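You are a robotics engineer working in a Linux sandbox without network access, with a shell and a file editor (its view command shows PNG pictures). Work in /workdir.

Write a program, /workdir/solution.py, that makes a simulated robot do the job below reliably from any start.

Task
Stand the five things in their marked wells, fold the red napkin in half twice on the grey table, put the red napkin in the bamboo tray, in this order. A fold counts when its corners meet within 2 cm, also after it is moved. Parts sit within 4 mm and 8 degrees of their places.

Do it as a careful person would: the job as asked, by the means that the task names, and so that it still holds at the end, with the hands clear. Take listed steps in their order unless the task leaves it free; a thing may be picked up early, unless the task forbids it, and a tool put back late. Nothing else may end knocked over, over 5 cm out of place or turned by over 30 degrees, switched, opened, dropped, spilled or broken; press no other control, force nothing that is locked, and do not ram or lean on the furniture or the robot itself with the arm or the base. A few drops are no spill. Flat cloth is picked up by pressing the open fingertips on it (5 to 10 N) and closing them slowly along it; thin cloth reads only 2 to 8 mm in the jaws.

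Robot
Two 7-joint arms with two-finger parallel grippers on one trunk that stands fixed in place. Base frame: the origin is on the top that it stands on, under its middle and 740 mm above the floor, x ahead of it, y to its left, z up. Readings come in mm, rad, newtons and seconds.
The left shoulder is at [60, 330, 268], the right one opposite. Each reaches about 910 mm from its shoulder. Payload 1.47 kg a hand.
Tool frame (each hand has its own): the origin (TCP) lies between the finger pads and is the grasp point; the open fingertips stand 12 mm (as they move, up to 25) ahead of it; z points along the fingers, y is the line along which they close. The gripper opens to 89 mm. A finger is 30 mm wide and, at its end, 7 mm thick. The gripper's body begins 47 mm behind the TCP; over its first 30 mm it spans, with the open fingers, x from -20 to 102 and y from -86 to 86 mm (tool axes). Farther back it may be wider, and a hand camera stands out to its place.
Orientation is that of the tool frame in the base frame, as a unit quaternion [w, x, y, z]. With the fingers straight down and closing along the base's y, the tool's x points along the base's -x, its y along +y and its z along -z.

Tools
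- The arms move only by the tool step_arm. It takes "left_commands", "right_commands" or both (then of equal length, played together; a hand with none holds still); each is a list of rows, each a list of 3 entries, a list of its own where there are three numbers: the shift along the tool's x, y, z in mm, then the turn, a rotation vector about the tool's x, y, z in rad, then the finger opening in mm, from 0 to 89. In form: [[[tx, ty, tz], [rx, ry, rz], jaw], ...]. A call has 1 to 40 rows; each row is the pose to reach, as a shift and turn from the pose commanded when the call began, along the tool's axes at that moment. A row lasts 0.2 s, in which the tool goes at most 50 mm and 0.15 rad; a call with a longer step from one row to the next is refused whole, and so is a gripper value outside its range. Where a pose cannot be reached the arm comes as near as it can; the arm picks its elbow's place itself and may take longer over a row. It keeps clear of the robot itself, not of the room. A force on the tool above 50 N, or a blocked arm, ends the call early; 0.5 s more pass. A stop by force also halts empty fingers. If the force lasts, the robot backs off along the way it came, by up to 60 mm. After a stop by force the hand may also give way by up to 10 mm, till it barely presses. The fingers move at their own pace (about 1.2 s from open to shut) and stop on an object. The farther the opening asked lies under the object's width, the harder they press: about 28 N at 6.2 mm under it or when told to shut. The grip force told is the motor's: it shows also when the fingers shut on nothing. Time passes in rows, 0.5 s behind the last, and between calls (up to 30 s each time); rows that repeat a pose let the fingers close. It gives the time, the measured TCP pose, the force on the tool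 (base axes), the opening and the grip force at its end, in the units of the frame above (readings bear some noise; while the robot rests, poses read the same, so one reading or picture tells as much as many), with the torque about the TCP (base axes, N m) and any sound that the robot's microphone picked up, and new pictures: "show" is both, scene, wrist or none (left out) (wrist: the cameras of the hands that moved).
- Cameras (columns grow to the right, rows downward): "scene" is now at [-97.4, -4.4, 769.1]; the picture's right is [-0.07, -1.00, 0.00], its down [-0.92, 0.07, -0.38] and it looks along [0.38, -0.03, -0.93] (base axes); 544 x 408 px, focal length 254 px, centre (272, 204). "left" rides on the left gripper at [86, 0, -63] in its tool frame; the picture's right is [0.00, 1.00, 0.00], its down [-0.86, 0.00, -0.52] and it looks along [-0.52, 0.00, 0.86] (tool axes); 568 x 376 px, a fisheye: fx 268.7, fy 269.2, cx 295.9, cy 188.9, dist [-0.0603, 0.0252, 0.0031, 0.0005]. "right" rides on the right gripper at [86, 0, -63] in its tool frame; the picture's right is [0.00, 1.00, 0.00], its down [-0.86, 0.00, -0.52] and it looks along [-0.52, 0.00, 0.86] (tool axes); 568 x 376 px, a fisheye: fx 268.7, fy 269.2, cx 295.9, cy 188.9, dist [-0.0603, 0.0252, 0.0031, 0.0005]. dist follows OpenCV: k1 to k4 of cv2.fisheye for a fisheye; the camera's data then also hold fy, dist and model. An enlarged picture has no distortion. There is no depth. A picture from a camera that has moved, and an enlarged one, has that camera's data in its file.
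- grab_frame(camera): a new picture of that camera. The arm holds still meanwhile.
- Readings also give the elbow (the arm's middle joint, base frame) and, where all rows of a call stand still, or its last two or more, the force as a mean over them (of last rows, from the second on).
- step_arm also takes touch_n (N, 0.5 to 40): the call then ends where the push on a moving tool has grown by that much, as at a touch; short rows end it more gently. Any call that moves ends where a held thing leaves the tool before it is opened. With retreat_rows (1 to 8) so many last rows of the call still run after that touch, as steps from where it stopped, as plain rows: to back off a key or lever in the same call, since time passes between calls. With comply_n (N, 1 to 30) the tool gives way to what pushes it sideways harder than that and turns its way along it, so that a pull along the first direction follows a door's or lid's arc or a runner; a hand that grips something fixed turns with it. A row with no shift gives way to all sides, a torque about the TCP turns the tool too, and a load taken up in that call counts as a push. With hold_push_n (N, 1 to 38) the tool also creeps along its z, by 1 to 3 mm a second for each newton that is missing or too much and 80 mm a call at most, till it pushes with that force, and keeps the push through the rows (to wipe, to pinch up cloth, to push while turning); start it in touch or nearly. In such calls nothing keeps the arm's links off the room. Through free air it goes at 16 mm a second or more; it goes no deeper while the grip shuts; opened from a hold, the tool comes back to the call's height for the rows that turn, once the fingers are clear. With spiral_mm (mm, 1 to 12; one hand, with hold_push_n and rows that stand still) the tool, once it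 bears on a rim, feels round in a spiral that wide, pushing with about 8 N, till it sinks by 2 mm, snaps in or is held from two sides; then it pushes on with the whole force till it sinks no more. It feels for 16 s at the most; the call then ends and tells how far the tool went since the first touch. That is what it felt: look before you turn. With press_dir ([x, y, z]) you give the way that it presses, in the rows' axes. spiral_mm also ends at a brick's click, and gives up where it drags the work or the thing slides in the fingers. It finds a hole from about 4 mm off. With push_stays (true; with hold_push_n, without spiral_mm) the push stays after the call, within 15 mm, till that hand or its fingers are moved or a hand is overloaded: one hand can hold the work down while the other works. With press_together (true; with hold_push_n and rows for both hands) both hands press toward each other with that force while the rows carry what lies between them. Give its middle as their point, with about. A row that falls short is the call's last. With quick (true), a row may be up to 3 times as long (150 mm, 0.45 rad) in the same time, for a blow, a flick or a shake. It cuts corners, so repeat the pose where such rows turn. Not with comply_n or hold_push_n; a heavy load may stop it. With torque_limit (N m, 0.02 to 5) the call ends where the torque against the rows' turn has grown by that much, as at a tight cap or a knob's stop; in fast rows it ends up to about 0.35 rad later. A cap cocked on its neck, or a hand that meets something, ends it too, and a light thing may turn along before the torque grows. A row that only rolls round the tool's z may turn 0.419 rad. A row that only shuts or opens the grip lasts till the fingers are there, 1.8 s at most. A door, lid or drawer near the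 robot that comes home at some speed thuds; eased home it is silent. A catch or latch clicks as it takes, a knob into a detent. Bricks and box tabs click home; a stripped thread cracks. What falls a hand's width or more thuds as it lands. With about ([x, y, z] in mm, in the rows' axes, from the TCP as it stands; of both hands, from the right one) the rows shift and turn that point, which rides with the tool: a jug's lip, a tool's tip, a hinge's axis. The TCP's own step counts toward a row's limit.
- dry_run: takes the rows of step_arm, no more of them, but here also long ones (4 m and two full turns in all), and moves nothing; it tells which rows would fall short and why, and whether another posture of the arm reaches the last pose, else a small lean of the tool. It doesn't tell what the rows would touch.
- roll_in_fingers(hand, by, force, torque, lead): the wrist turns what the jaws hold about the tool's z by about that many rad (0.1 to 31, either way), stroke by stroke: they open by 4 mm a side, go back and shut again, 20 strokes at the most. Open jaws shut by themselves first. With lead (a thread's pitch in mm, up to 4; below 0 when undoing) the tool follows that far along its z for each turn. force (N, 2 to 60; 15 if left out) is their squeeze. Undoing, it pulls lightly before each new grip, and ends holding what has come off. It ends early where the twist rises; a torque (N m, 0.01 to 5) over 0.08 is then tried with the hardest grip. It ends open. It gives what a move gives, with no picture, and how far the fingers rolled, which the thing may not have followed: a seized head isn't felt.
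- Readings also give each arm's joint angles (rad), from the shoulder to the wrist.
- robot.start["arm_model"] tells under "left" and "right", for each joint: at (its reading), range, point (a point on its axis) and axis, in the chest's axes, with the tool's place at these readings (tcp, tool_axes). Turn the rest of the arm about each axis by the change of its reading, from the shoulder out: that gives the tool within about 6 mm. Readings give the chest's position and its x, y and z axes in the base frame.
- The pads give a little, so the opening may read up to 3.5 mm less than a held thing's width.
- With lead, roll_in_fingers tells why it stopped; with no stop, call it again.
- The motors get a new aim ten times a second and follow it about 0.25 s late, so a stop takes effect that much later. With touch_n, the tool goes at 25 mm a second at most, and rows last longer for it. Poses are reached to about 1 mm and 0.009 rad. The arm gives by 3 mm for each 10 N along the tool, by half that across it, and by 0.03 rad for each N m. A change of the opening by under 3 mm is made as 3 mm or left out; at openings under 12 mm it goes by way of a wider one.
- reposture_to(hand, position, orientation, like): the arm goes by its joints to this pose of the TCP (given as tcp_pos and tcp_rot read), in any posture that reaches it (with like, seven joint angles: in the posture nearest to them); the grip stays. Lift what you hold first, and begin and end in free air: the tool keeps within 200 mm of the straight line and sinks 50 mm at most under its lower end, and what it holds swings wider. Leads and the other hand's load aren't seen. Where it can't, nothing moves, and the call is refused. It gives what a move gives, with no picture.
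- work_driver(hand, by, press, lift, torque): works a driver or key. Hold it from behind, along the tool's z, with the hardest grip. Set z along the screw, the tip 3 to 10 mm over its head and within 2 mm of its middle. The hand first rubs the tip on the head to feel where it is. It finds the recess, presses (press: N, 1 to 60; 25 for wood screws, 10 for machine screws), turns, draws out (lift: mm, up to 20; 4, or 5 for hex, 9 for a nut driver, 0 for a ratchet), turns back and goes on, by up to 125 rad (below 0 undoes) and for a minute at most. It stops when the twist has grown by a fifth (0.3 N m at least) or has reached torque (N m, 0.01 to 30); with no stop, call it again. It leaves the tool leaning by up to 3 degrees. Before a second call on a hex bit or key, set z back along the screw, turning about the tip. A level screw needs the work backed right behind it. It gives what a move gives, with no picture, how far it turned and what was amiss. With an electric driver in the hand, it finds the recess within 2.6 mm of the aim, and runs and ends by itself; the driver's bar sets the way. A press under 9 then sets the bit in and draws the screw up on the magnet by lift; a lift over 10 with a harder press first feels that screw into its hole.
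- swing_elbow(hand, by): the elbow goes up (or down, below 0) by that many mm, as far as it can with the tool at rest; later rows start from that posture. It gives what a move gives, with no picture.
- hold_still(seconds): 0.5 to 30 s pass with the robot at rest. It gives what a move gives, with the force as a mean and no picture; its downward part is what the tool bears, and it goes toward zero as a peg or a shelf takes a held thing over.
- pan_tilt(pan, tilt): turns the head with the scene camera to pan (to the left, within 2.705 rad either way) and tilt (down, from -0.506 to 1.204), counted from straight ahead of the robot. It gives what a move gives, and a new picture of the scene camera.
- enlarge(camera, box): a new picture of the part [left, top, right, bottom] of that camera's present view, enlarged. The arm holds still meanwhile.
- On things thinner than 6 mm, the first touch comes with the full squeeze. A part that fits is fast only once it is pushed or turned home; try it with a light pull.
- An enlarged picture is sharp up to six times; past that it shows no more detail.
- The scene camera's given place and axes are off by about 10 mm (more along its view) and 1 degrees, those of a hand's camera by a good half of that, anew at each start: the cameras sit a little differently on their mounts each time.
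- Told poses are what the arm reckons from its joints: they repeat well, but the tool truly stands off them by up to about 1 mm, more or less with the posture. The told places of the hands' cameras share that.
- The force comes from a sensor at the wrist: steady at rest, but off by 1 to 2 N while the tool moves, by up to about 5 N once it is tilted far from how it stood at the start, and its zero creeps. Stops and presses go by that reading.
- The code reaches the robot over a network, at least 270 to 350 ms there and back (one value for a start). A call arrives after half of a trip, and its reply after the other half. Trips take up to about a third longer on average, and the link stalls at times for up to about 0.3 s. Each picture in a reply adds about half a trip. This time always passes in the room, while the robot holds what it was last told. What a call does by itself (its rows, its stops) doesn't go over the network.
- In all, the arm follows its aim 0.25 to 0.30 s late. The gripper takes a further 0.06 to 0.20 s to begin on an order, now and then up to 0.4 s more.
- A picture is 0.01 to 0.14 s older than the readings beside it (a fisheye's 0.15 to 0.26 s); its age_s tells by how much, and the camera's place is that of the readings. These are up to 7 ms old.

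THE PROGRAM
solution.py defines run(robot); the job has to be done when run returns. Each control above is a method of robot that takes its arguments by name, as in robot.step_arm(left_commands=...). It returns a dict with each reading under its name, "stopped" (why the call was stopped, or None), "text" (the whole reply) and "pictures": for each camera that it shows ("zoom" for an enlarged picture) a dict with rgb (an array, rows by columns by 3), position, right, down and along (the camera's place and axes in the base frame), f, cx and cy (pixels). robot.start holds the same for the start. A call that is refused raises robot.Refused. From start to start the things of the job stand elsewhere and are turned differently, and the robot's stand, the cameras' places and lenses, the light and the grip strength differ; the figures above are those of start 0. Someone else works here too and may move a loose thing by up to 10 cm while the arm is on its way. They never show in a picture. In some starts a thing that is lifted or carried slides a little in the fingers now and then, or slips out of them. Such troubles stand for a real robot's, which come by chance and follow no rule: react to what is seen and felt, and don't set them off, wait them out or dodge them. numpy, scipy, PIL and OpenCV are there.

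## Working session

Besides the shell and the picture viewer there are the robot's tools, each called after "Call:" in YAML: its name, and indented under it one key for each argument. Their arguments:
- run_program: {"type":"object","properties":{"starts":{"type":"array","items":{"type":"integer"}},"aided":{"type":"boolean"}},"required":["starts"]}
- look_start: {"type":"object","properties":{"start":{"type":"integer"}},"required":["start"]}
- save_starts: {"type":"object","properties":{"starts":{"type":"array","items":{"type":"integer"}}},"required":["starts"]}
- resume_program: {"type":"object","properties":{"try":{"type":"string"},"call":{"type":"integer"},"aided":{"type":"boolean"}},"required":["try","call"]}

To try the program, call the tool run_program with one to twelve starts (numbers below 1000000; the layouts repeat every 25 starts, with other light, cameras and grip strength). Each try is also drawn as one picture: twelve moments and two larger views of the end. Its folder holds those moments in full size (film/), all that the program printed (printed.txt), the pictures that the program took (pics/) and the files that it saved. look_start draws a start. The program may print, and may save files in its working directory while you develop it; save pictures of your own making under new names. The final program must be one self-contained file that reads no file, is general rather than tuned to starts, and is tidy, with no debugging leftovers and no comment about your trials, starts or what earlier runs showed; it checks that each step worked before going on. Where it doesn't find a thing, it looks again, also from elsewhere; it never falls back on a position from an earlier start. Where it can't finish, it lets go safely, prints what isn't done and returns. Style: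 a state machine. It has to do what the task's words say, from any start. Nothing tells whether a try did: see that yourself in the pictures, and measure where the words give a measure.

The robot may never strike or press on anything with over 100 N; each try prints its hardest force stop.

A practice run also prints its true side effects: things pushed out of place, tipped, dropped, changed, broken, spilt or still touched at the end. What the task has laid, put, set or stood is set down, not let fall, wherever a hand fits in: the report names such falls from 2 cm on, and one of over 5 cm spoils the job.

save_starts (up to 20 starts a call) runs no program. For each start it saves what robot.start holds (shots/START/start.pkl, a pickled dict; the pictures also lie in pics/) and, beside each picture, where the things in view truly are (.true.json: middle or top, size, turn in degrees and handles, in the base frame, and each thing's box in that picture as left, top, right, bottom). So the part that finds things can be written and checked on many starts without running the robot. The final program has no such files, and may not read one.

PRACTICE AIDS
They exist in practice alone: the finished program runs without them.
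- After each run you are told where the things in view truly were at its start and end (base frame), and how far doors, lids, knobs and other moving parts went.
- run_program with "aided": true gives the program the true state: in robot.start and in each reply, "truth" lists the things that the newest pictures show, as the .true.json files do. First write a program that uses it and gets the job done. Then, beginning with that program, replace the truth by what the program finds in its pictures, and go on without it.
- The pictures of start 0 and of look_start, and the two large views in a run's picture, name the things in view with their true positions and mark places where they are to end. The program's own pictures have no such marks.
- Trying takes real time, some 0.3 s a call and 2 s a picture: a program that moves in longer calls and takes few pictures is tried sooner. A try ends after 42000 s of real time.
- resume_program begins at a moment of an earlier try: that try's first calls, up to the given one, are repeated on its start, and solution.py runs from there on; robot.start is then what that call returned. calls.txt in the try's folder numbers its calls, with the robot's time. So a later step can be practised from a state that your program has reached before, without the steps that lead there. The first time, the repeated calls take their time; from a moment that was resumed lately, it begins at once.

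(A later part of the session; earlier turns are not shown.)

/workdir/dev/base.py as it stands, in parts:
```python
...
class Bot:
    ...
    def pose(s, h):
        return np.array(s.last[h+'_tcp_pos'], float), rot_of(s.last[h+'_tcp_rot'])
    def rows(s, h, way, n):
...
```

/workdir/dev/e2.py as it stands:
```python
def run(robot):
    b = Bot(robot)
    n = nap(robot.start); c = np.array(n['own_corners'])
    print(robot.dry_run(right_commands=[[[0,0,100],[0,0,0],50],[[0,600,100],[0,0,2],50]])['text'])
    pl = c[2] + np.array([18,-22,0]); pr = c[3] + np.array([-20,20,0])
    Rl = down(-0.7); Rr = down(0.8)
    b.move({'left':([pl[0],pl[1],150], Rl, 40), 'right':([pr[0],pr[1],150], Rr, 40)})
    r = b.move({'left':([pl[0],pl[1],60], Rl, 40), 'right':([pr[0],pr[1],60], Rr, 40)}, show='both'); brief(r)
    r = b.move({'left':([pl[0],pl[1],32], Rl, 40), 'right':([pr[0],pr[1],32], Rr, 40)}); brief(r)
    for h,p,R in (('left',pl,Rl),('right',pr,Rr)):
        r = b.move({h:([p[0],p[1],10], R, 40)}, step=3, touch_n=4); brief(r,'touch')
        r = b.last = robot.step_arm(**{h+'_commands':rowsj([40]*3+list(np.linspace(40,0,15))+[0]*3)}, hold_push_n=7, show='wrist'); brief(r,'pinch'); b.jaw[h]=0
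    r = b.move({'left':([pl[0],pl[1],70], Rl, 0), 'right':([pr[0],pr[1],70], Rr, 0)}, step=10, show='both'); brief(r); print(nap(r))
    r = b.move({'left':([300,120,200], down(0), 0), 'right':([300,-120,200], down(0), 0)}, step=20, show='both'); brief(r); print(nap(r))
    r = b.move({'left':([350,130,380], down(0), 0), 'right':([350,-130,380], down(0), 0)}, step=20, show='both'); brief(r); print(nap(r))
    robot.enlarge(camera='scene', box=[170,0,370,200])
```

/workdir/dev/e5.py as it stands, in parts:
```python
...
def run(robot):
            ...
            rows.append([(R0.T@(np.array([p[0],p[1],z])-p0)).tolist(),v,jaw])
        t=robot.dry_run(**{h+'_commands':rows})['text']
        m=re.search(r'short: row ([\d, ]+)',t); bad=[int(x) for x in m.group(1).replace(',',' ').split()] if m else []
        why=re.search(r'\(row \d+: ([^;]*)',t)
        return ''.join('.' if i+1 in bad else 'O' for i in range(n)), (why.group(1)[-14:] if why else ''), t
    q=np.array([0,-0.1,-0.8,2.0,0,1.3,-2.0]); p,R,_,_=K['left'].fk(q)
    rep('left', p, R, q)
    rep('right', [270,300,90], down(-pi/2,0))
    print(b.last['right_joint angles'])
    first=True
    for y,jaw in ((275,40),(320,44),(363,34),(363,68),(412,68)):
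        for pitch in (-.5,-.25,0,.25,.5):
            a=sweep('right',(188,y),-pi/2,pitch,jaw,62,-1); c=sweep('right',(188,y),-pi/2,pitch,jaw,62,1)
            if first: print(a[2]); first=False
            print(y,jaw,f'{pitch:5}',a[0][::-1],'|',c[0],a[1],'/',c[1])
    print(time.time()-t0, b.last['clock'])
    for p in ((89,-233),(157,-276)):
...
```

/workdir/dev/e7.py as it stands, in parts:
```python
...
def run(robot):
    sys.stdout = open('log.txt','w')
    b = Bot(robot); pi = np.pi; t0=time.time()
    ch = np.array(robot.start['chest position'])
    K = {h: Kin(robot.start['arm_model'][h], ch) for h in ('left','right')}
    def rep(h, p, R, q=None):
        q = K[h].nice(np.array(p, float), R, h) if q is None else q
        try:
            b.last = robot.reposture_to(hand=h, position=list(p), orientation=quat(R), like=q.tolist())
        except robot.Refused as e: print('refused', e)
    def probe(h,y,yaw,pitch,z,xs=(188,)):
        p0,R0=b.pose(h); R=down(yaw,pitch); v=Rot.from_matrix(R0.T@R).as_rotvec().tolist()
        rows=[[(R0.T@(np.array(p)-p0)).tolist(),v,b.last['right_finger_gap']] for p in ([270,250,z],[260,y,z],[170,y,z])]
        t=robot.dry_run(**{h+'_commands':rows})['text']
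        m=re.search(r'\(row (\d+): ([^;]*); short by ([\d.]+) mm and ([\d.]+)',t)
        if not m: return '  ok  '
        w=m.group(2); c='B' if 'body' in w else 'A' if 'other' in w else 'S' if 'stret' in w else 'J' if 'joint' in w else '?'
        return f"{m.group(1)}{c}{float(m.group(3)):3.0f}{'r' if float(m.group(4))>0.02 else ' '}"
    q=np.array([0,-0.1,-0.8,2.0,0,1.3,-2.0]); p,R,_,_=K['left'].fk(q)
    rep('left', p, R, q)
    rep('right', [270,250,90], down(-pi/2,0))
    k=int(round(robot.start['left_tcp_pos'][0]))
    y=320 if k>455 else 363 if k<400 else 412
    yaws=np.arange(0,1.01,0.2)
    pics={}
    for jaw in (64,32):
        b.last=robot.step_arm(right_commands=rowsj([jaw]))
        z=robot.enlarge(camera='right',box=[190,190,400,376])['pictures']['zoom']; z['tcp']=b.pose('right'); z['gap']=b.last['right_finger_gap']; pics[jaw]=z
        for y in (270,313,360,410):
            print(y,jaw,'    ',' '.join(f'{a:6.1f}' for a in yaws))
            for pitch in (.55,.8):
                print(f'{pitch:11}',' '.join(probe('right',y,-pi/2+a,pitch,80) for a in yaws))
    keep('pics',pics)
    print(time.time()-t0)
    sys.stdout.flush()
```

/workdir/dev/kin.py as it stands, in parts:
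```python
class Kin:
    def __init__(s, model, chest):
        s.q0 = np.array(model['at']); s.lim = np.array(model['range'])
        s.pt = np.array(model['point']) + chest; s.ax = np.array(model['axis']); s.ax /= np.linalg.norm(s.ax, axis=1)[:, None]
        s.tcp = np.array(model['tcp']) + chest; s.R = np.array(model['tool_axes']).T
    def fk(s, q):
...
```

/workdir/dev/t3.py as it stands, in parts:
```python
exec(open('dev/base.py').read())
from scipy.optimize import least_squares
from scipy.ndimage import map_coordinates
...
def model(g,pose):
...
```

View /workdir/pics/a.png

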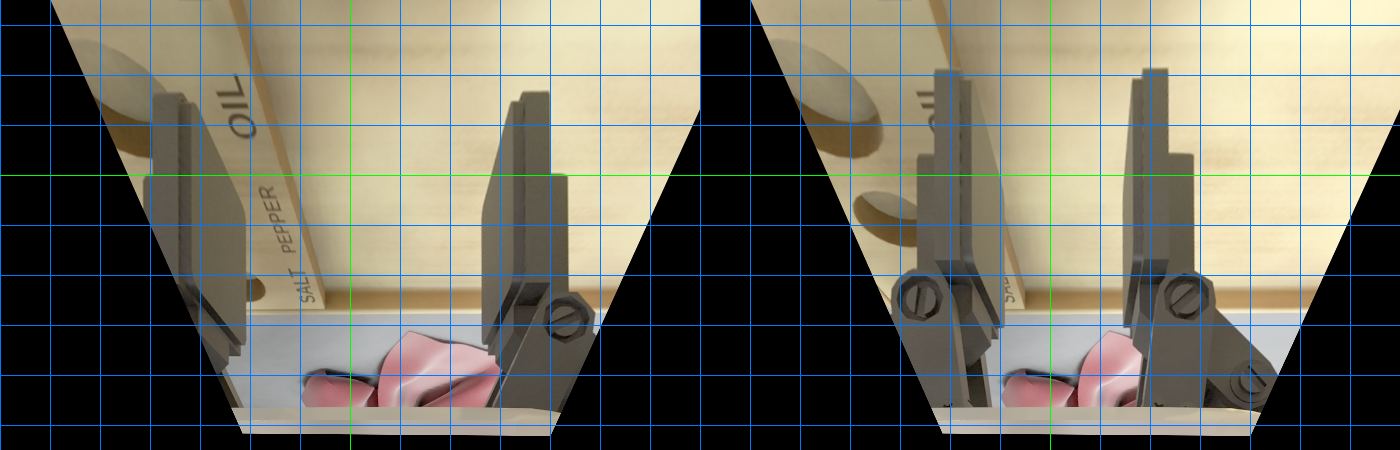

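```bash
cd /workdir; mkdir -p src; cat > src/a_motion.py <<'E'
import cv2
import numpy as np
from scipy.optimize import least_squares

PI = np.pi
HANDS = ("left", "right")
UP = np.array([0.0, 0.0, 1.0])

# Lengths are in mm and angles in rad, in the base frame. A hand's pose is the array
# [x, y, z, heading, pitch]: heading is the way its camera side faces, and a positive
# pitch swings the fingers from straight down toward that way. The jaws close level.

WALL_X = -115.0         # no part of an arm's axis goes farther back than this
BASE_ROOM = 93.0        # the fingers stay this far from the axis of an arm's foot
FINGERTIP = 23.5        # nearly shut fingertips stand this far ahead of the TCP


class Trouble(Exception):
    """A step did not work out."""


# ---------------------------------------------------------------- geometry

def unit(angle):
    return np.array([np.cos(angle), np.sin(angle)])


def angle_of(vector):
    return float(np.arctan2(vector[1], vector[0]))


def wrap(angle):
    return (angle + PI) % (2 * PI) - PI


def length(vector):
    return np.linalg.norm(vector, axis=-1)


def turned(points, angle):
    """Plane points turned about the origin."""
    c, s = np.cos(angle), np.sin(angle)
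    return np.asarray(points) @ np.array([[c, s], [-s, c]])


def at_height(points, z):
    points = np.asarray(points, float)
    return np.concatenate([points, np.zeros(points.shape[:-1] + (1,)) + z], axis=-1)


def ring(count):
    return unit(np.arange(count) * 2 * PI / count).T


def matrix_of(rotvec):
    return cv2.Rodrigues(np.asarray(rotvec, float))[0]


def rotvec_of(matrix):
    return Rotation.from_matrix(matrix).as_rotvec()


def pose_of(xy, z, heading, pitch=0.0):
    return np.array([xy[0], xy[1], z, heading, pitch], float)


def axes_of(pose):
    """The tool's axes as the columns of a matrix."""
    (c, s), (cp, sp) = unit(pose[3]), unit(pose[4])
    return np.array([[cp * c, s, sp * c], [cp * s, -c, sp * s], [sp, 0.0, -cp]])


def raised(pose, by):
    return pose + [0, 0, by, 0, 0]


def shifted(pose, by):
    return pose + [by[0], by[1], 0, 0, 0]


def steps_between(start, goal, stride, turn=0.14):
    """Poses from after start up to goal, at most stride and turn apart."""
    change = goal - start
    count = int(np.ceil(max(length(change[:3]) / stride, length(change[3:]) / turn, 1)))
    return [start + change * (i + 1) / count for i in range(count)]


def hand_points(opening):
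    """Points all over the fingers, knuckles and the body's near end, in the tool frame."""
    half = opening / 2
    parts = [((-15, 15), (half, half + 8), (6, FINGERTIP)),
             ((-15, 15), (half, half + 13), (-20, 5)),
             ((-15, 15), (half, half + 20), (-33, -20)),
             ((-15, 15), (half, half + 32), (-47, -34)),
             ((-20, 20), (0, max(half + 42, 60)), (-77, -47)),
             ((-42, 42), (0, 55), (-140, -80))]
    points = []
    for part in parts:
        lines = [np.linspace(a, b, int(np.ceil((b - a) / 11)) + 1) for a, b in part]
        points.append(np.stack(np.meshgrid(*lines), -1).reshape(-1, 3))
    points = np.vstack(points)
    return np.vstack([points, points * [1, -1, 1]])


# ---------------------------------------------------------------- arms

class Arm:
    """Kinematics of one arm, to foresee where its joints and its elbow will go."""

    def __init__(self, model, chest):
        self.zero = np.array(model["at"])
        self.low, self.high = np.array(model["range"]).T
        self.points = np.array(model["point"]) + chest
        self.axes = np.array(model["axis"]) / length(model["axis"])[:, None]
        self.tcp = np.array(model["tcp"]) + chest
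        self.tool = np.array(model["tool_axes"]).T
        self.foot = self.points[0, :2]

    def forward(self, joints):
        """The TCP, the tool's axes, and a point and the direction of each joint's axis."""
        turn, shift = np.eye(3), np.zeros(3)
        points, axes = np.empty((7, 3)), np.empty((7, 3))
        for i in range(7):
            points[i], axes[i] = turn @ self.points[i] + shift, turn @ self.axes[i]
            step = matrix_of(axes[i] * (joints[i] - self.zero[i]))
            turn, shift = step @ turn, step @ (shift - points[i]) + points[i]
        return turn @ self.tcp + shift, turn @ self.tool, points, axes

    def solve(self, pose, joints, free=np.ones(7), rounds=8):
        """Joint angles for the pose by least change of the free joints, or None."""
        want = axes_of(pose)
        for _ in range(rounds):
            tcp, tool, points, axes = self.forward(joints)
            error = np.r_[(pose[:3] - tcp) / 300, cv2.Rodrigues(want @ tool.T)[0].ravel()]
            if np.abs(error).max() < 2e-3:
                return joints
            jacobian = np.vstack([np.cross(axes, tcp - points).T / 300, axes.T]) * free
            change = jacobian.T @ np.linalg.solve(jacobian @ jacobian.T + 1e-4 * np.eye(6), error)
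            joints = joints + change * min(1.0, 0.5 / np.abs(change).max())
        return None

    def is_sound(self, joints):
        """Whether the joints are off their ends and the elbow is off the wall."""
        return (joints is not None
                and np.all(joints > self.low + 0.04) and np.all(joints < self.high - 0.04)
                and self.forward(joints)[2][2:5, 0].min() > WALL_X)

    def posture(self, pose):
        """Joint angles for the pose with the elbow straight up, or None."""
        wrist = pose[:3] - 247 * axes_of(pose)[:, 2]
        bearing, side = angle_of(wrist[:2] - self.foot), np.sign(self.axes[0, 2])
        seed = np.array([side * bearing, 0, 0, 2.0, 0, 1.1, side * wrap(bearing - pose[3])])
        joints = self.solve(pose, seed, free=np.array([1, 1, 0, 1, 1, 1, 1]), rounds=30)
        if joints is not None:
            joints[6] = wrap(joints[6])
        return joints if self.is_sound(joints) else None

    def follow(self, joints, poses):
        """Joint angles after the poses are followed in turn; None if that is unsound."""
        for pose in poses:
            joints = self.solve(pose, joints)
            if not self.is_sound(joints):
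                return None
        return joints

    def elbow_lean(self, joints):
        """How far the elbow stands beside the upright plane through shoulder and wrist."""
        points = self.forward(joints)[2][:, :2] - self.foot
        return abs(turned(points[3], -angle_of(points[4]))[1])


class Rig:
    """The robot's controls in terms of poses in the base frame."""

    def __init__(self, robot):
        self.robot = robot
        self.reading = robot.start
        chest = np.array(robot.start["chest position"])
        self.arms = {hand: Arm(robot.start["arm_model"][hand], chest) for hand in HANDS}
        self.jaw = {hand: min(89.0, self.gap(hand)) for hand in HANDS}
        self.aim = {hand: self.measured(hand) for hand in HANDS}
        self.fix = {camera: np.zeros(6) for camera in HANDS + ("scene",)}

    def gap(self, hand):
        return float(self.reading[hand + "_finger_gap"])

    def force(self, hand):
        return np.array(self.reading[hand + "_force"], float)

    def joints(self, hand):
        return np.array(self.reading[hand + "_joint angles"], float)

    def measured(self, hand):
        w, x, y, z = self.reading[hand + "_tcp_rot"]
        return (np.array(self.reading[hand + "_tcp_pos"], float),
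                Rotation.from_quat([x, y, z, w]).as_matrix())

    def pose(self, hand):
        """The pose last commanded."""
        place, axes = self.aim[hand]
        return np.r_[place, np.arctan2(axes[0, 1], -axes[1, 1]), np.arctan2(axes[2, 0], -axes[2, 2])]

    def rows(self, hand, poses, jaws):
        place, axes = self.aim[hand]
        return [[(axes.T @ (pose[:3] - place)).tolist(),
                 rotvec_of(axes.T @ axes_of(pose)).tolist(), float(jaw)]
                for pose, jaw in zip(poses, jaws)]

    def play(self, tracks, jaws=None, **options):
        """Plays a list of poses for each hand, together. Returns why it stopped, or None.

        jaws gives a hand one opening, or one for each pose.
        """
        count = max(len(poses) for poses in tracks.values())
        tracks = {hand: list(poses) + [poses[-1]] * (count - len(poses)) for hand, poses in tracks.items()}
        jaws = {hand: np.zeros(count) + (jaws or {}).get(hand, self.jaw[hand]) for hand in tracks}
        first = 0
        while first < count:
            last = min(count, first + 40)
            while max(abs(poses[last - 1][3] - poses[first][3]) for poses in tracks.values()) > 2.7:
                last -= 1
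            commands = {hand + "_commands": self.rows(hand, poses[first:last], jaws[hand][first:last])
                        for hand, poses in tracks.items()}
            self.reading = self.robot.step_arm(**commands, **options)
            stopped = self.reading["stopped"]
            for hand, poses in tracks.items():
                self.jaw[hand] = float(jaws[hand][last - 1])
                self.aim[hand] = poses[last - 1][:3].copy(), axes_of(poses[last - 1])
                if stopped or "hold_push_n" in options or self.lag(hand) > 6:
                    self.aim[hand] = self.measured(hand)
            if stopped:
                return stopped
            first = last
        return None

    def lag(self, hand):
        return float(length(self.measured(hand)[0] - self.aim[hand][0]))

    def line(self, hand, goals, stride=45.0):
        """Poses in straight lines through the goals, turning the short way to the first."""
        pose, poses = self.pose(hand), []
        pose[3] = goals[0][3] + wrap(pose[3] - goals[0][3])
        for goal in goals:
            poses += steps_between(pose, goal, stride)
            pose = goal
        return poses

    def move(self, hand, *goals, stride=45.0, jaw=None, **options):
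        """Moves one hand in straight lines. Returns why it stopped, or None."""
        return self.play({hand: self.line(hand, goals, stride)},
                         None if jaw is None else {hand: jaw}, **options)

    def set_jaw(self, hand, opening):
        return self.play({hand: [self.pose(hand)]}, {hand: opening})

    def reaches(self, hand, poses):
        """Whether the robot itself finds all of the poses in reach, taken in turn."""
        rows = self.rows(hand, poses, [self.jaw[hand]] * len(poses))
        return "short" not in self.robot.dry_run(**{hand + "_commands": rows})["text"]

    def repose(self, hand, joints):
        """Brings an arm into a posture by its joints, through free air."""
        place, axes = self.arms[hand].forward(joints)[:2]
        x, y, z, w = Rotation.from_matrix(axes).as_quat()
        try:
            self.reading = self.robot.reposture_to(hand=hand, position=place.tolist(),
                                                   orientation=[w, x, y, z], like=joints.tolist())
        except self.robot.Refused as refusal:
            raise Trouble(f"the {hand} arm cannot change its posture: {refusal}")
        self.aim[hand] = place, axes
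        if self.reading["stopped"] or self.lag(hand) > 6:
            self.aim[hand] = self.measured(hand)
            raise Trouble(f"the {hand} arm did not arrive")

    def route(self, hand, goal):
        """A straight way to the goal that keeps the arm sound and its elbow up, or None."""
        arm, poses = self.arms[hand], self.line(hand, [goal])
        joints = arm.follow(self.joints(hand), poses)
        return poses if joints is not None and arm.elbow_lean(joints) < 90 else None

    def travel(self, hand, goal, jaw=None):
        """Takes an empty hand to a pose in free air: straight if it can, else by its joints."""
        poses = self.route(hand, goal)
        if poses is None or self.play({hand: poses}, None if jaw is None else {hand: jaw}) \
                or length(self.measured(hand)[0] - goal[:3]) > 6:
            joints = self.arms[hand].posture(goal)
            if joints is None:
                raise Trouble(f"the {hand} hand cannot reach its goal")
            self.repose(hand, joints)
            if jaw is not None and abs(jaw - self.gap(hand)) > 2:
                self.set_jaw(hand, jaw)

    def look(self, camera, around=None):
        """A new picture: the whole view, or enlarged so that it just holds the given points."""
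        if around is None:
            picture = self.robot.grab_frame(camera=camera)["pictures"][camera]
        else:
            whole = self.foreseen(camera)
            pixels = whole.project(np.asarray(around, float))
            size = np.array(whole.rgb.shape[1::-1])
            box = np.r_[np.clip(pixels.min(0), 0, size - 20), np.clip(pixels.max(0) + 1, 20, size)]
            picture = self.robot.enlarge(camera=camera, box=[int(v) for v in box])["pictures"]["zoom"]
        return View(picture, self.fix[camera], self.hand_of(camera))

    def hand_of(self, camera):
        return (*self.measured(camera), self.gap(camera)) if camera in HANDS else None

    def foreseen(self, camera):
        """The camera's view from where it is now, with the picture taken at the start."""
        picture = dict(self.robot.start["pictures"][camera])
        if camera in HANDS:
            place, axes = self.measured(camera)
            picture["position"] = place + axes @ CAMERA_PLACE
            picture["right"], picture["down"], picture["along"] = CAMERA_AXES @ axes.T
        return View(picture, self.fix[camera])
E
sed -i 's/^from scipy.optimize import least_squares/from scipy.optimize import least_squares\nfrom scipy.spatial.transform import Rotation/' src/a_motion.py
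cat > src/b_vision.py <<'E'


# ---------------------------------------------------------------- cameras

CAMERA_PLACE = np.array([86.0, 0.0, -63.0])
CAMERA_AXES = np.array([[0, 1, 0], [-0.8555, 0, -0.5178], [-0.5178, 0, 0.8555]])
STRAIGHT_DOWN = 0.544   # the pitch at which a hand's camera looks straight down


class View:
    """A picture and its camera. fix is the camera's true shift and turn on its mount."""

    def __init__(self, picture, fix, hand=None):
        self.picture, self.hand = picture, hand
        self.rgb = np.asarray(picture["rgb"], np.float32)
        self.focal = np.array([picture["f"], picture.get("fy", picture["f"])], float)
        self.centre = np.array([picture["cx"], picture["cy"]], float) - 0.5
        self.dist = picture["dist"] if picture.get("model") == "fisheye" else None
        self.mount(fix)

    def mount(self, fix):
        told = np.array([self.picture[name] for name in ("right", "down", "along")], float)
        self.place = np.array(self.picture["position"], float) + fix[:3] @ told
        self.axes = matrix_of(fix[3:]).T @ told

    def project(self, points):
        local = (points - self.place) @ self.axes.T
        flat = local[..., :2] / np.maximum(local[..., 2:], 1.0)
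        if self.dist is not None:
            radius = np.maximum(length(flat), 1e-9)
            slant = np.arctan(radius)
            bent = slant * np.polyval([*self.dist[::-1], 1.0], slant ** 2)
            flat = flat * (bent / radius)[..., None]
        return flat * self.focal + self.centre

    def sample(self, image, points, outside=0):
        """The image's values where a two-dimensional array of points is seen."""
        return cv2.remap(image, self.project(points).astype(np.float32), None, cv2.INTER_LINEAR,
                         borderValue=(outside,) * 4)

    def open_part(self):
        """1 where the picture shows the room, 0 where it shows the hand or lies off the lens."""
        mask = np.ones(self.rgb.shape[:2], np.float32)
        if self.dist is not None:
            rows, columns = np.indices(mask.shape)
            mask[np.hypot(columns - self.centre[0], rows - self.centre[1]) > 1.04 * self.focal[0]] = 0
        if self.hand is not None:
            place, axes, opening = self.hand
            half, tip = opening / 2, FINGERTIP + 2 - 11 * (opening / 89) ** 3
            boxes = [((-17, 17), (side * (half - 2), side * (half + wide)), ends)
                     for side in (-1, 1) for wide, ends in ((14, (-25, tip)), (38, (-60, tip - 44)))]
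            for box in boxes + [((-20, 24), (-90, 90), (-70, -45))]:
                corners = np.stack(np.meshgrid(*[np.linspace(*ends, 3) for ends in box]), -1)
                pixels = self.project(corners.reshape(-1, 3) @ axes.T + place)
                cv2.fillConvexPoly(mask, cv2.convexHull(np.clip(pixels, -9e3, 9e3).astype(np.int32)), 0)
        return mask


class Plan:
    """A square grid of places in a level plane; rows run along x and columns along y."""

    def __init__(self, low, high, cell):
        self.low, self.cell = np.array(low, float), cell
        lines = [np.arange(a, b, cell) for a, b in zip(low, high)]
        self.places = np.stack(np.meshgrid(*lines, indexing="ij"), -1)

    def draw(self, view, image, z, outside=0):
        return view.sample(image, at_height(self.places, z), outside)

    def place_of(self, pixels):
        """Places of (column, row) pairs."""
        return self.low + np.asarray(pixels, float)[..., ::-1] * self.cell

    def pixel_of(self, places):
        return ((np.asarray(places, float) - self.low) / self.cell)[..., ::-1]


def blurred(image, sigma):
    return cv2.GaussianBlur(image, (0, 0), sigma)


def trace_circle(view, image, middle, z, radius, reach, rising=False, mask=None):
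    """Follows a level circle's edge, looking reach to either side of where it is expected.

    Returns its middle, its radius and the share of its round that was seen as an edge.
    rising asks for an image that grows brighter outward.
    """
    ways, middle = ring(72), np.array(middle, float)
    mask = view.open_part() if mask is None else mask
    share = 0.0
    for span in (reach, max(reach / 2.5, 1.2), 1.2):
        offsets = np.linspace(-span, span, 41)
        points = at_height(middle + ways[:, None] * (radius + offsets)[:, None], z)
        slope = np.gradient(view.sample(image, points).reshape(72, 41, -1), offsets, axis=1)
        slope = slope.mean(-1) if rising else length(slope)
        slope[:, [0, -1]] = 0
        best = slope.argmax(1)
        usable = (view.sample(mask, points).min(1) > 0.99) & (slope.max(1) > 1.5) & (best > 1) & (best < 39)
        if usable.sum() < 12:
            return middle, radius, 0.0
        design, edges = np.c_[ways, np.ones(72)][usable], offsets[best][usable]
        weights, change = np.ones(len(edges)), np.zeros(3)
        for scale in (span, span / 2, span / 4, 0.35, 0.35):
            change = np.linalg.solve((design.T * weights) @ design + np.diag([0.05, 0.05, 2.0]),
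                                     (design.T * weights) @ edges)
            weights = 1 / (1 + ((edges - design @ change) / scale) ** 2) ** 2
        middle, radius = middle + change[:2], radius + change[2]
        share = np.sum(np.abs(edges - design @ change) < 0.6) / 72
    return middle, radius, share


# ---------------------------------------------------------------- tray

TRAY_SIZE = np.array([300.0, 258.0])
TRAY_RIM = 20.0
TRAY_FLOOR = 5.0
TRAY_OPEN = np.array([[-64.0, -123.0], [144.0, 123.0]])    # the open part, from the tray's middle
WELL_TOP = 21.5
WELLS = np.array([[-112.0, y] for y in (-100.0, -54.0, -6.0, 39.0, 90.0)])
WELL_RADII = np.array([16.0, 16.0, 18.0, 13.0, 28.0])


def on_tray(tray, points):
    """Base-frame places of points given in the frame of a tray at (x, y, turn)."""
    return tray[:2] + turned(points, tray[2])


def corners_of(low, high):
    return np.array([low, [high[0], low[1]], high, [low[0], high[1]]], float)


def find_tray(view):
    """The tray's rough (x, y, turn): a yellow rectangle of its size with no yellow round it."""
    plan = Plan((-20, -400), (680, 660), 5.0)
    red, green, blue = np.moveaxis(plan.draw(view, blurred(view.rgb, 1.0), TRAY_RIM) + 8, -1, 0)
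    tint = np.log(np.sqrt(red * green) / blue)
    grey = np.median(tint[np.abs(plan.places - (250, 0)).max(-1) < 220])
    yellow = ((tint - grey > 0.22) & (green > 0.62 * red) & (green > 45)).astype(np.float32)
    offsets = Plan((-225, -225), (226, 226), 5.0).places
    best = (0.0, None)
    for turn in np.radians(np.arange(-24, 25, 3)):
        beyond = (np.abs(turned(offsets, -turn)) - TRAY_SIZE / 2).max(-1)
        inner, outer = beyond < 0, (beyond > 0) & (beyond < 30)
        pattern = (inner / inner.sum() - 0.8 * outer / outer.sum()).astype(np.float32)
        score = cv2.filter2D(yellow, -1, pattern, borderType=cv2.BORDER_CONSTANT)
        if score.max() > best[0]:
            best = score.max(), np.r_[plan.places.reshape(-1, 2)[score.argmax()], turn]
    return best[1] if best[0] > 0.5 else None


def find_wells(view, tray, wanted, reach):
    """Middles of the wanted wells, by number, that are seen within reach of where they were."""
    light = blurred(view.rgb[..., :2].mean(-1), 0.8)
    mask = view.open_part()
    middles = on_tray(tray, WELLS)
    margin = reach + 45
    plan = Plan(middles.min(0) - margin, middles.max(0) + margin, 1.0)
    flat = blurred(np.log(plan.draw(view, light, WELL_TOP) + 10), 1.5)
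    clear = cv2.erode(plan.draw(view, mask, WELL_TOP), np.ones((9, 9)))
    slopes = np.array(np.gradient(flat)) * clear
    slopes *= 0.03 / np.maximum(np.hypot(*slopes), 0.03)
    offsets = Plan((-32, -32), (33, 33), 1.0).places
    rims = {}
    for i in wanted:
        band = np.exp(-0.5 * (length(offsets) - WELL_RADII[i]) ** 2)
        outward = offsets / np.maximum(length(offsets), 1)[..., None] * (band / band.sum())[..., None]
        rims[i] = sum(cv2.filter2D(slopes[k].astype(np.float32), -1, outward[..., k]) for k in (0, 1))
    shifts = Plan((-reach, -reach), (reach + 1, reach + 1), 1.0).places
    broad = {i: cv2.dilate(rim, np.ones((7, 7))) + rim for i, rim in rims.items()}
    best = (-np.inf, middles)
    for turn in np.radians(np.arange(-6, 7, 2)):
        row = middles[2] + turned(middles - middles[2], turn)
        score = sum(cv2.remap(broad[i], plan.pixel_of(row[i] + shifts).astype(np.float32), None, 1)
                    for i in wanted) - 0.01 * abs(turn)
        if score.max() > best[0]:
            best = score.max(), row + shifts.reshape(-1, 2)[score.argmax()]
    found = {}
    for i in wanted:
        near = np.where(length(plan.places - best[1][i]) < 7, rims[i], -1)
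        guess = plan.places.reshape(-1, 2)[near.argmax()]
        middle, radius, share = trace_circle(view, light, guess, WELL_TOP, WELL_RADII[i], 3.0, True, mask)
        if share > 0.5 and abs(radius / WELL_RADII[i] - 1) < 0.12:
            found[i] = middle
    return found


def calibrate(sightings, tray):
    """Fits the tray's place and the hand cameras' mounts to where the wells were seen.

    sightings lists (camera, view, well numbers, pixels). Returns the tray, the fixes and
    the largest miss in mm.
    """
    def unpack(values):
        return values[:3], dict(zip(HANDS, values[3:].reshape(2, 6)))

    def misses(values):
        place, fixes = unpack(values)
        found = []
        for camera, view, numbers, pixels in sightings:
            view.mount(fixes[camera])
            wells = at_height(on_tray(place, WELLS[numbers]), WELL_TOP)
            found.append((view.project(wells) - pixels) * (view.place[2] - WELL_TOP) / view.focal)
        return np.concatenate(found).ravel()

    spread = np.tile([5, 5, 8, 0.01, 0.01, 0.01], 2)
    fit = least_squares(lambda values: np.r_[misses(values) / 0.5, values[3:] / spread],
                        np.r_[tray, np.zeros(12)], x_scale=np.r_[5, 5, 0.02, spread])
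    return (*unpack(fit.x), np.abs(misses(fit.x)).max())
E
cat > dev/t4.py <<'E'
import pickle,json,time
exec(open('src/a_motion.py').read()); exec(open('src/b_vision.py').read())
np.set_printoptions(precision=2, suppress=True, linewidth=170)
TY={s:270 for s in range(25)}; TY.update({3:320,5:320,23:320,11:220,14:220,15:220})
for s in range(25):
    d=pickle.load(open(f'shots/{s}/start.pkl','rb')); t0=time.time()
    t=find_tray(View(d['pictures']['scene'],np.zeros(6))); print(s,None if t is None else t-[300.5,TY[s],0],end='; ')
print(time.time()-t0)
for s in (3,7,10,15):
    D=pickle.load(open(f'runs/006_start{s}/pics.pkl','rb')); S=[]; tray=np.array([315,TY[s]-20,0.03]);t0=time.time()
    for t in ('t3z','t4z'):
        v=View(D[t],np.zeros(6),(*D[t]['tcp'],88.8)); f=find_wells(v,tray,range(5),45); print(s,t,{k:(x-on_tray([300.5,TY[s],0],WELLS[k])).round(1).tolist() for k,x in f.items()})
        S.append(('right',v,list(f),v.project(at_height(list(f.values()),WELL_TOP))))
    tr,fx,m=calibrate(S,tray); print(tr,fx['right'][:3],fx['right'][3:]*57.3,m,time.time()-t0)
v=View(D['over'],np.zeros(6),(*D['over']['tcp'],88.8)); v2=View(D['t4z'],np.zeros(6),(*D['t4z']['tcp'],88.8))
cv2.imwrite('pics/a.png',np.vstack([(x.rgb*x.open_part()[...,None]+(1-x.open_part())[...,None]*(x.rgb*[1,1,1]+[0,0,70])) for x in (v,v2)])[:,:,::-1].clip(0,255).astype('u1'))
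E
python3 dev/t4.py
```

```text
0 [24.5 10.   0. ]; 1 [14.5 10.   0. ]; 2 [ 4.5 20.   0. ]; 3 [-0.5 -5.   0. ]; 4 [-0.5 -5.   0. ]; 5 [-20.5  15.    0. ]; 6 [-10.5  35.    0. ]; 7 [9.5 5.  0. ]; 8 [-0.5  0.   0. ]; 9 [19.5  0.   0. ]; 10 [ 4.5 25.   0. ]; 11 [ 19.5 -10.    0. ]; 12 [ -0.5 -10.    0. ]; 13 [14.5  5.   0. ]; 14 [-0.5 10.   0. ]; 15 [-25.5  -5.    0. ]; 16 [9.5 0.  0. ]; 17 [-10.5   5.    0. ]; 18 [-0.5 20.   0. ]; 19 [-15.5  -5.    0. ]; 20 [ -0.5 -15.    0. ]; 21 [14.5 -5.   0. ]; 22 [-15.5   0.    0. ]; 23 [4.5 0.  0. ]; 24 [ 4.5 15.   0. ]; 0.08763742446899414
3 t3z {0: [-2.0, 4.7], 1: [-1.7, 5.0], 2: [-1.4, 5.7], 3: [-1.3, 6.6], 4: [-0.9, 7.8]}
3 t4z {0: [1.5, 0.8], 1: [2.1, 1.1], 2: [2.7, 1.3], 3: [3.1, 1.4], 4: [3.8, 2.0]}
[300.04 319.9   -0.01] [-1.23 -0.5   1.42] [-0.2  -0.56 -0.08] 0.13805223615733037 0.2794535160064697
7 t3z {0: [5.0, 0.8], 1: [5.3, -1.0], 2: [5.7, -2.9], 3: [5.8, -4.5], 4: [6.1, -6.7]}
7 t4z {0: [-0.9, 5.5], 1: [-0.8, 3.4], 2: [-0.8, 1.3], 3: [-0.7, -0.7], 4: [-0.6, -2.9]}
[299.81 270.16  -0.  ] [-0.38 -1.14 -9.6 ] [0.03 0.27 0.  ] 0.13229839447488684 0.23482298851013184
10 t3z {0: [7.8, 3.1], 1: [7.8, 2.2], 2: [7.7, 1.3], 3: [7.5, 0.9], 4: [7.5, 0.3]}
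10 t4z {0: [3.1, -2.9], 1: [3.1, -3.9], 2: [3.2, -4.7], 3: [3.1, -5.7], 4: [3.2, -6.9]}
[299.84 269.76   0.  ] [-2.83 -4.54 -4.71] [ 0.21 -0.26 -0.19] 0.16105707966173802 0.2555427551269531
15 t3z {0: [7.1, -8.3], 1: [7.4, -9.9], 2: [7.7, -12.0], 3: [7.8, -14.1], 4: [8.0, -16.6]}
15 t4z {1: [-9.2, 3.5], 2: [-9.6, 1.0], 3: [-9.5, -1.4], 4: [-9.7, -4.1]}
[300.62 219.52   0.  ] [  8.3   -3.15 -12.09] [ 0.13  0.63 -0.02] 0.15708790186449081 0.24788761138916016
```

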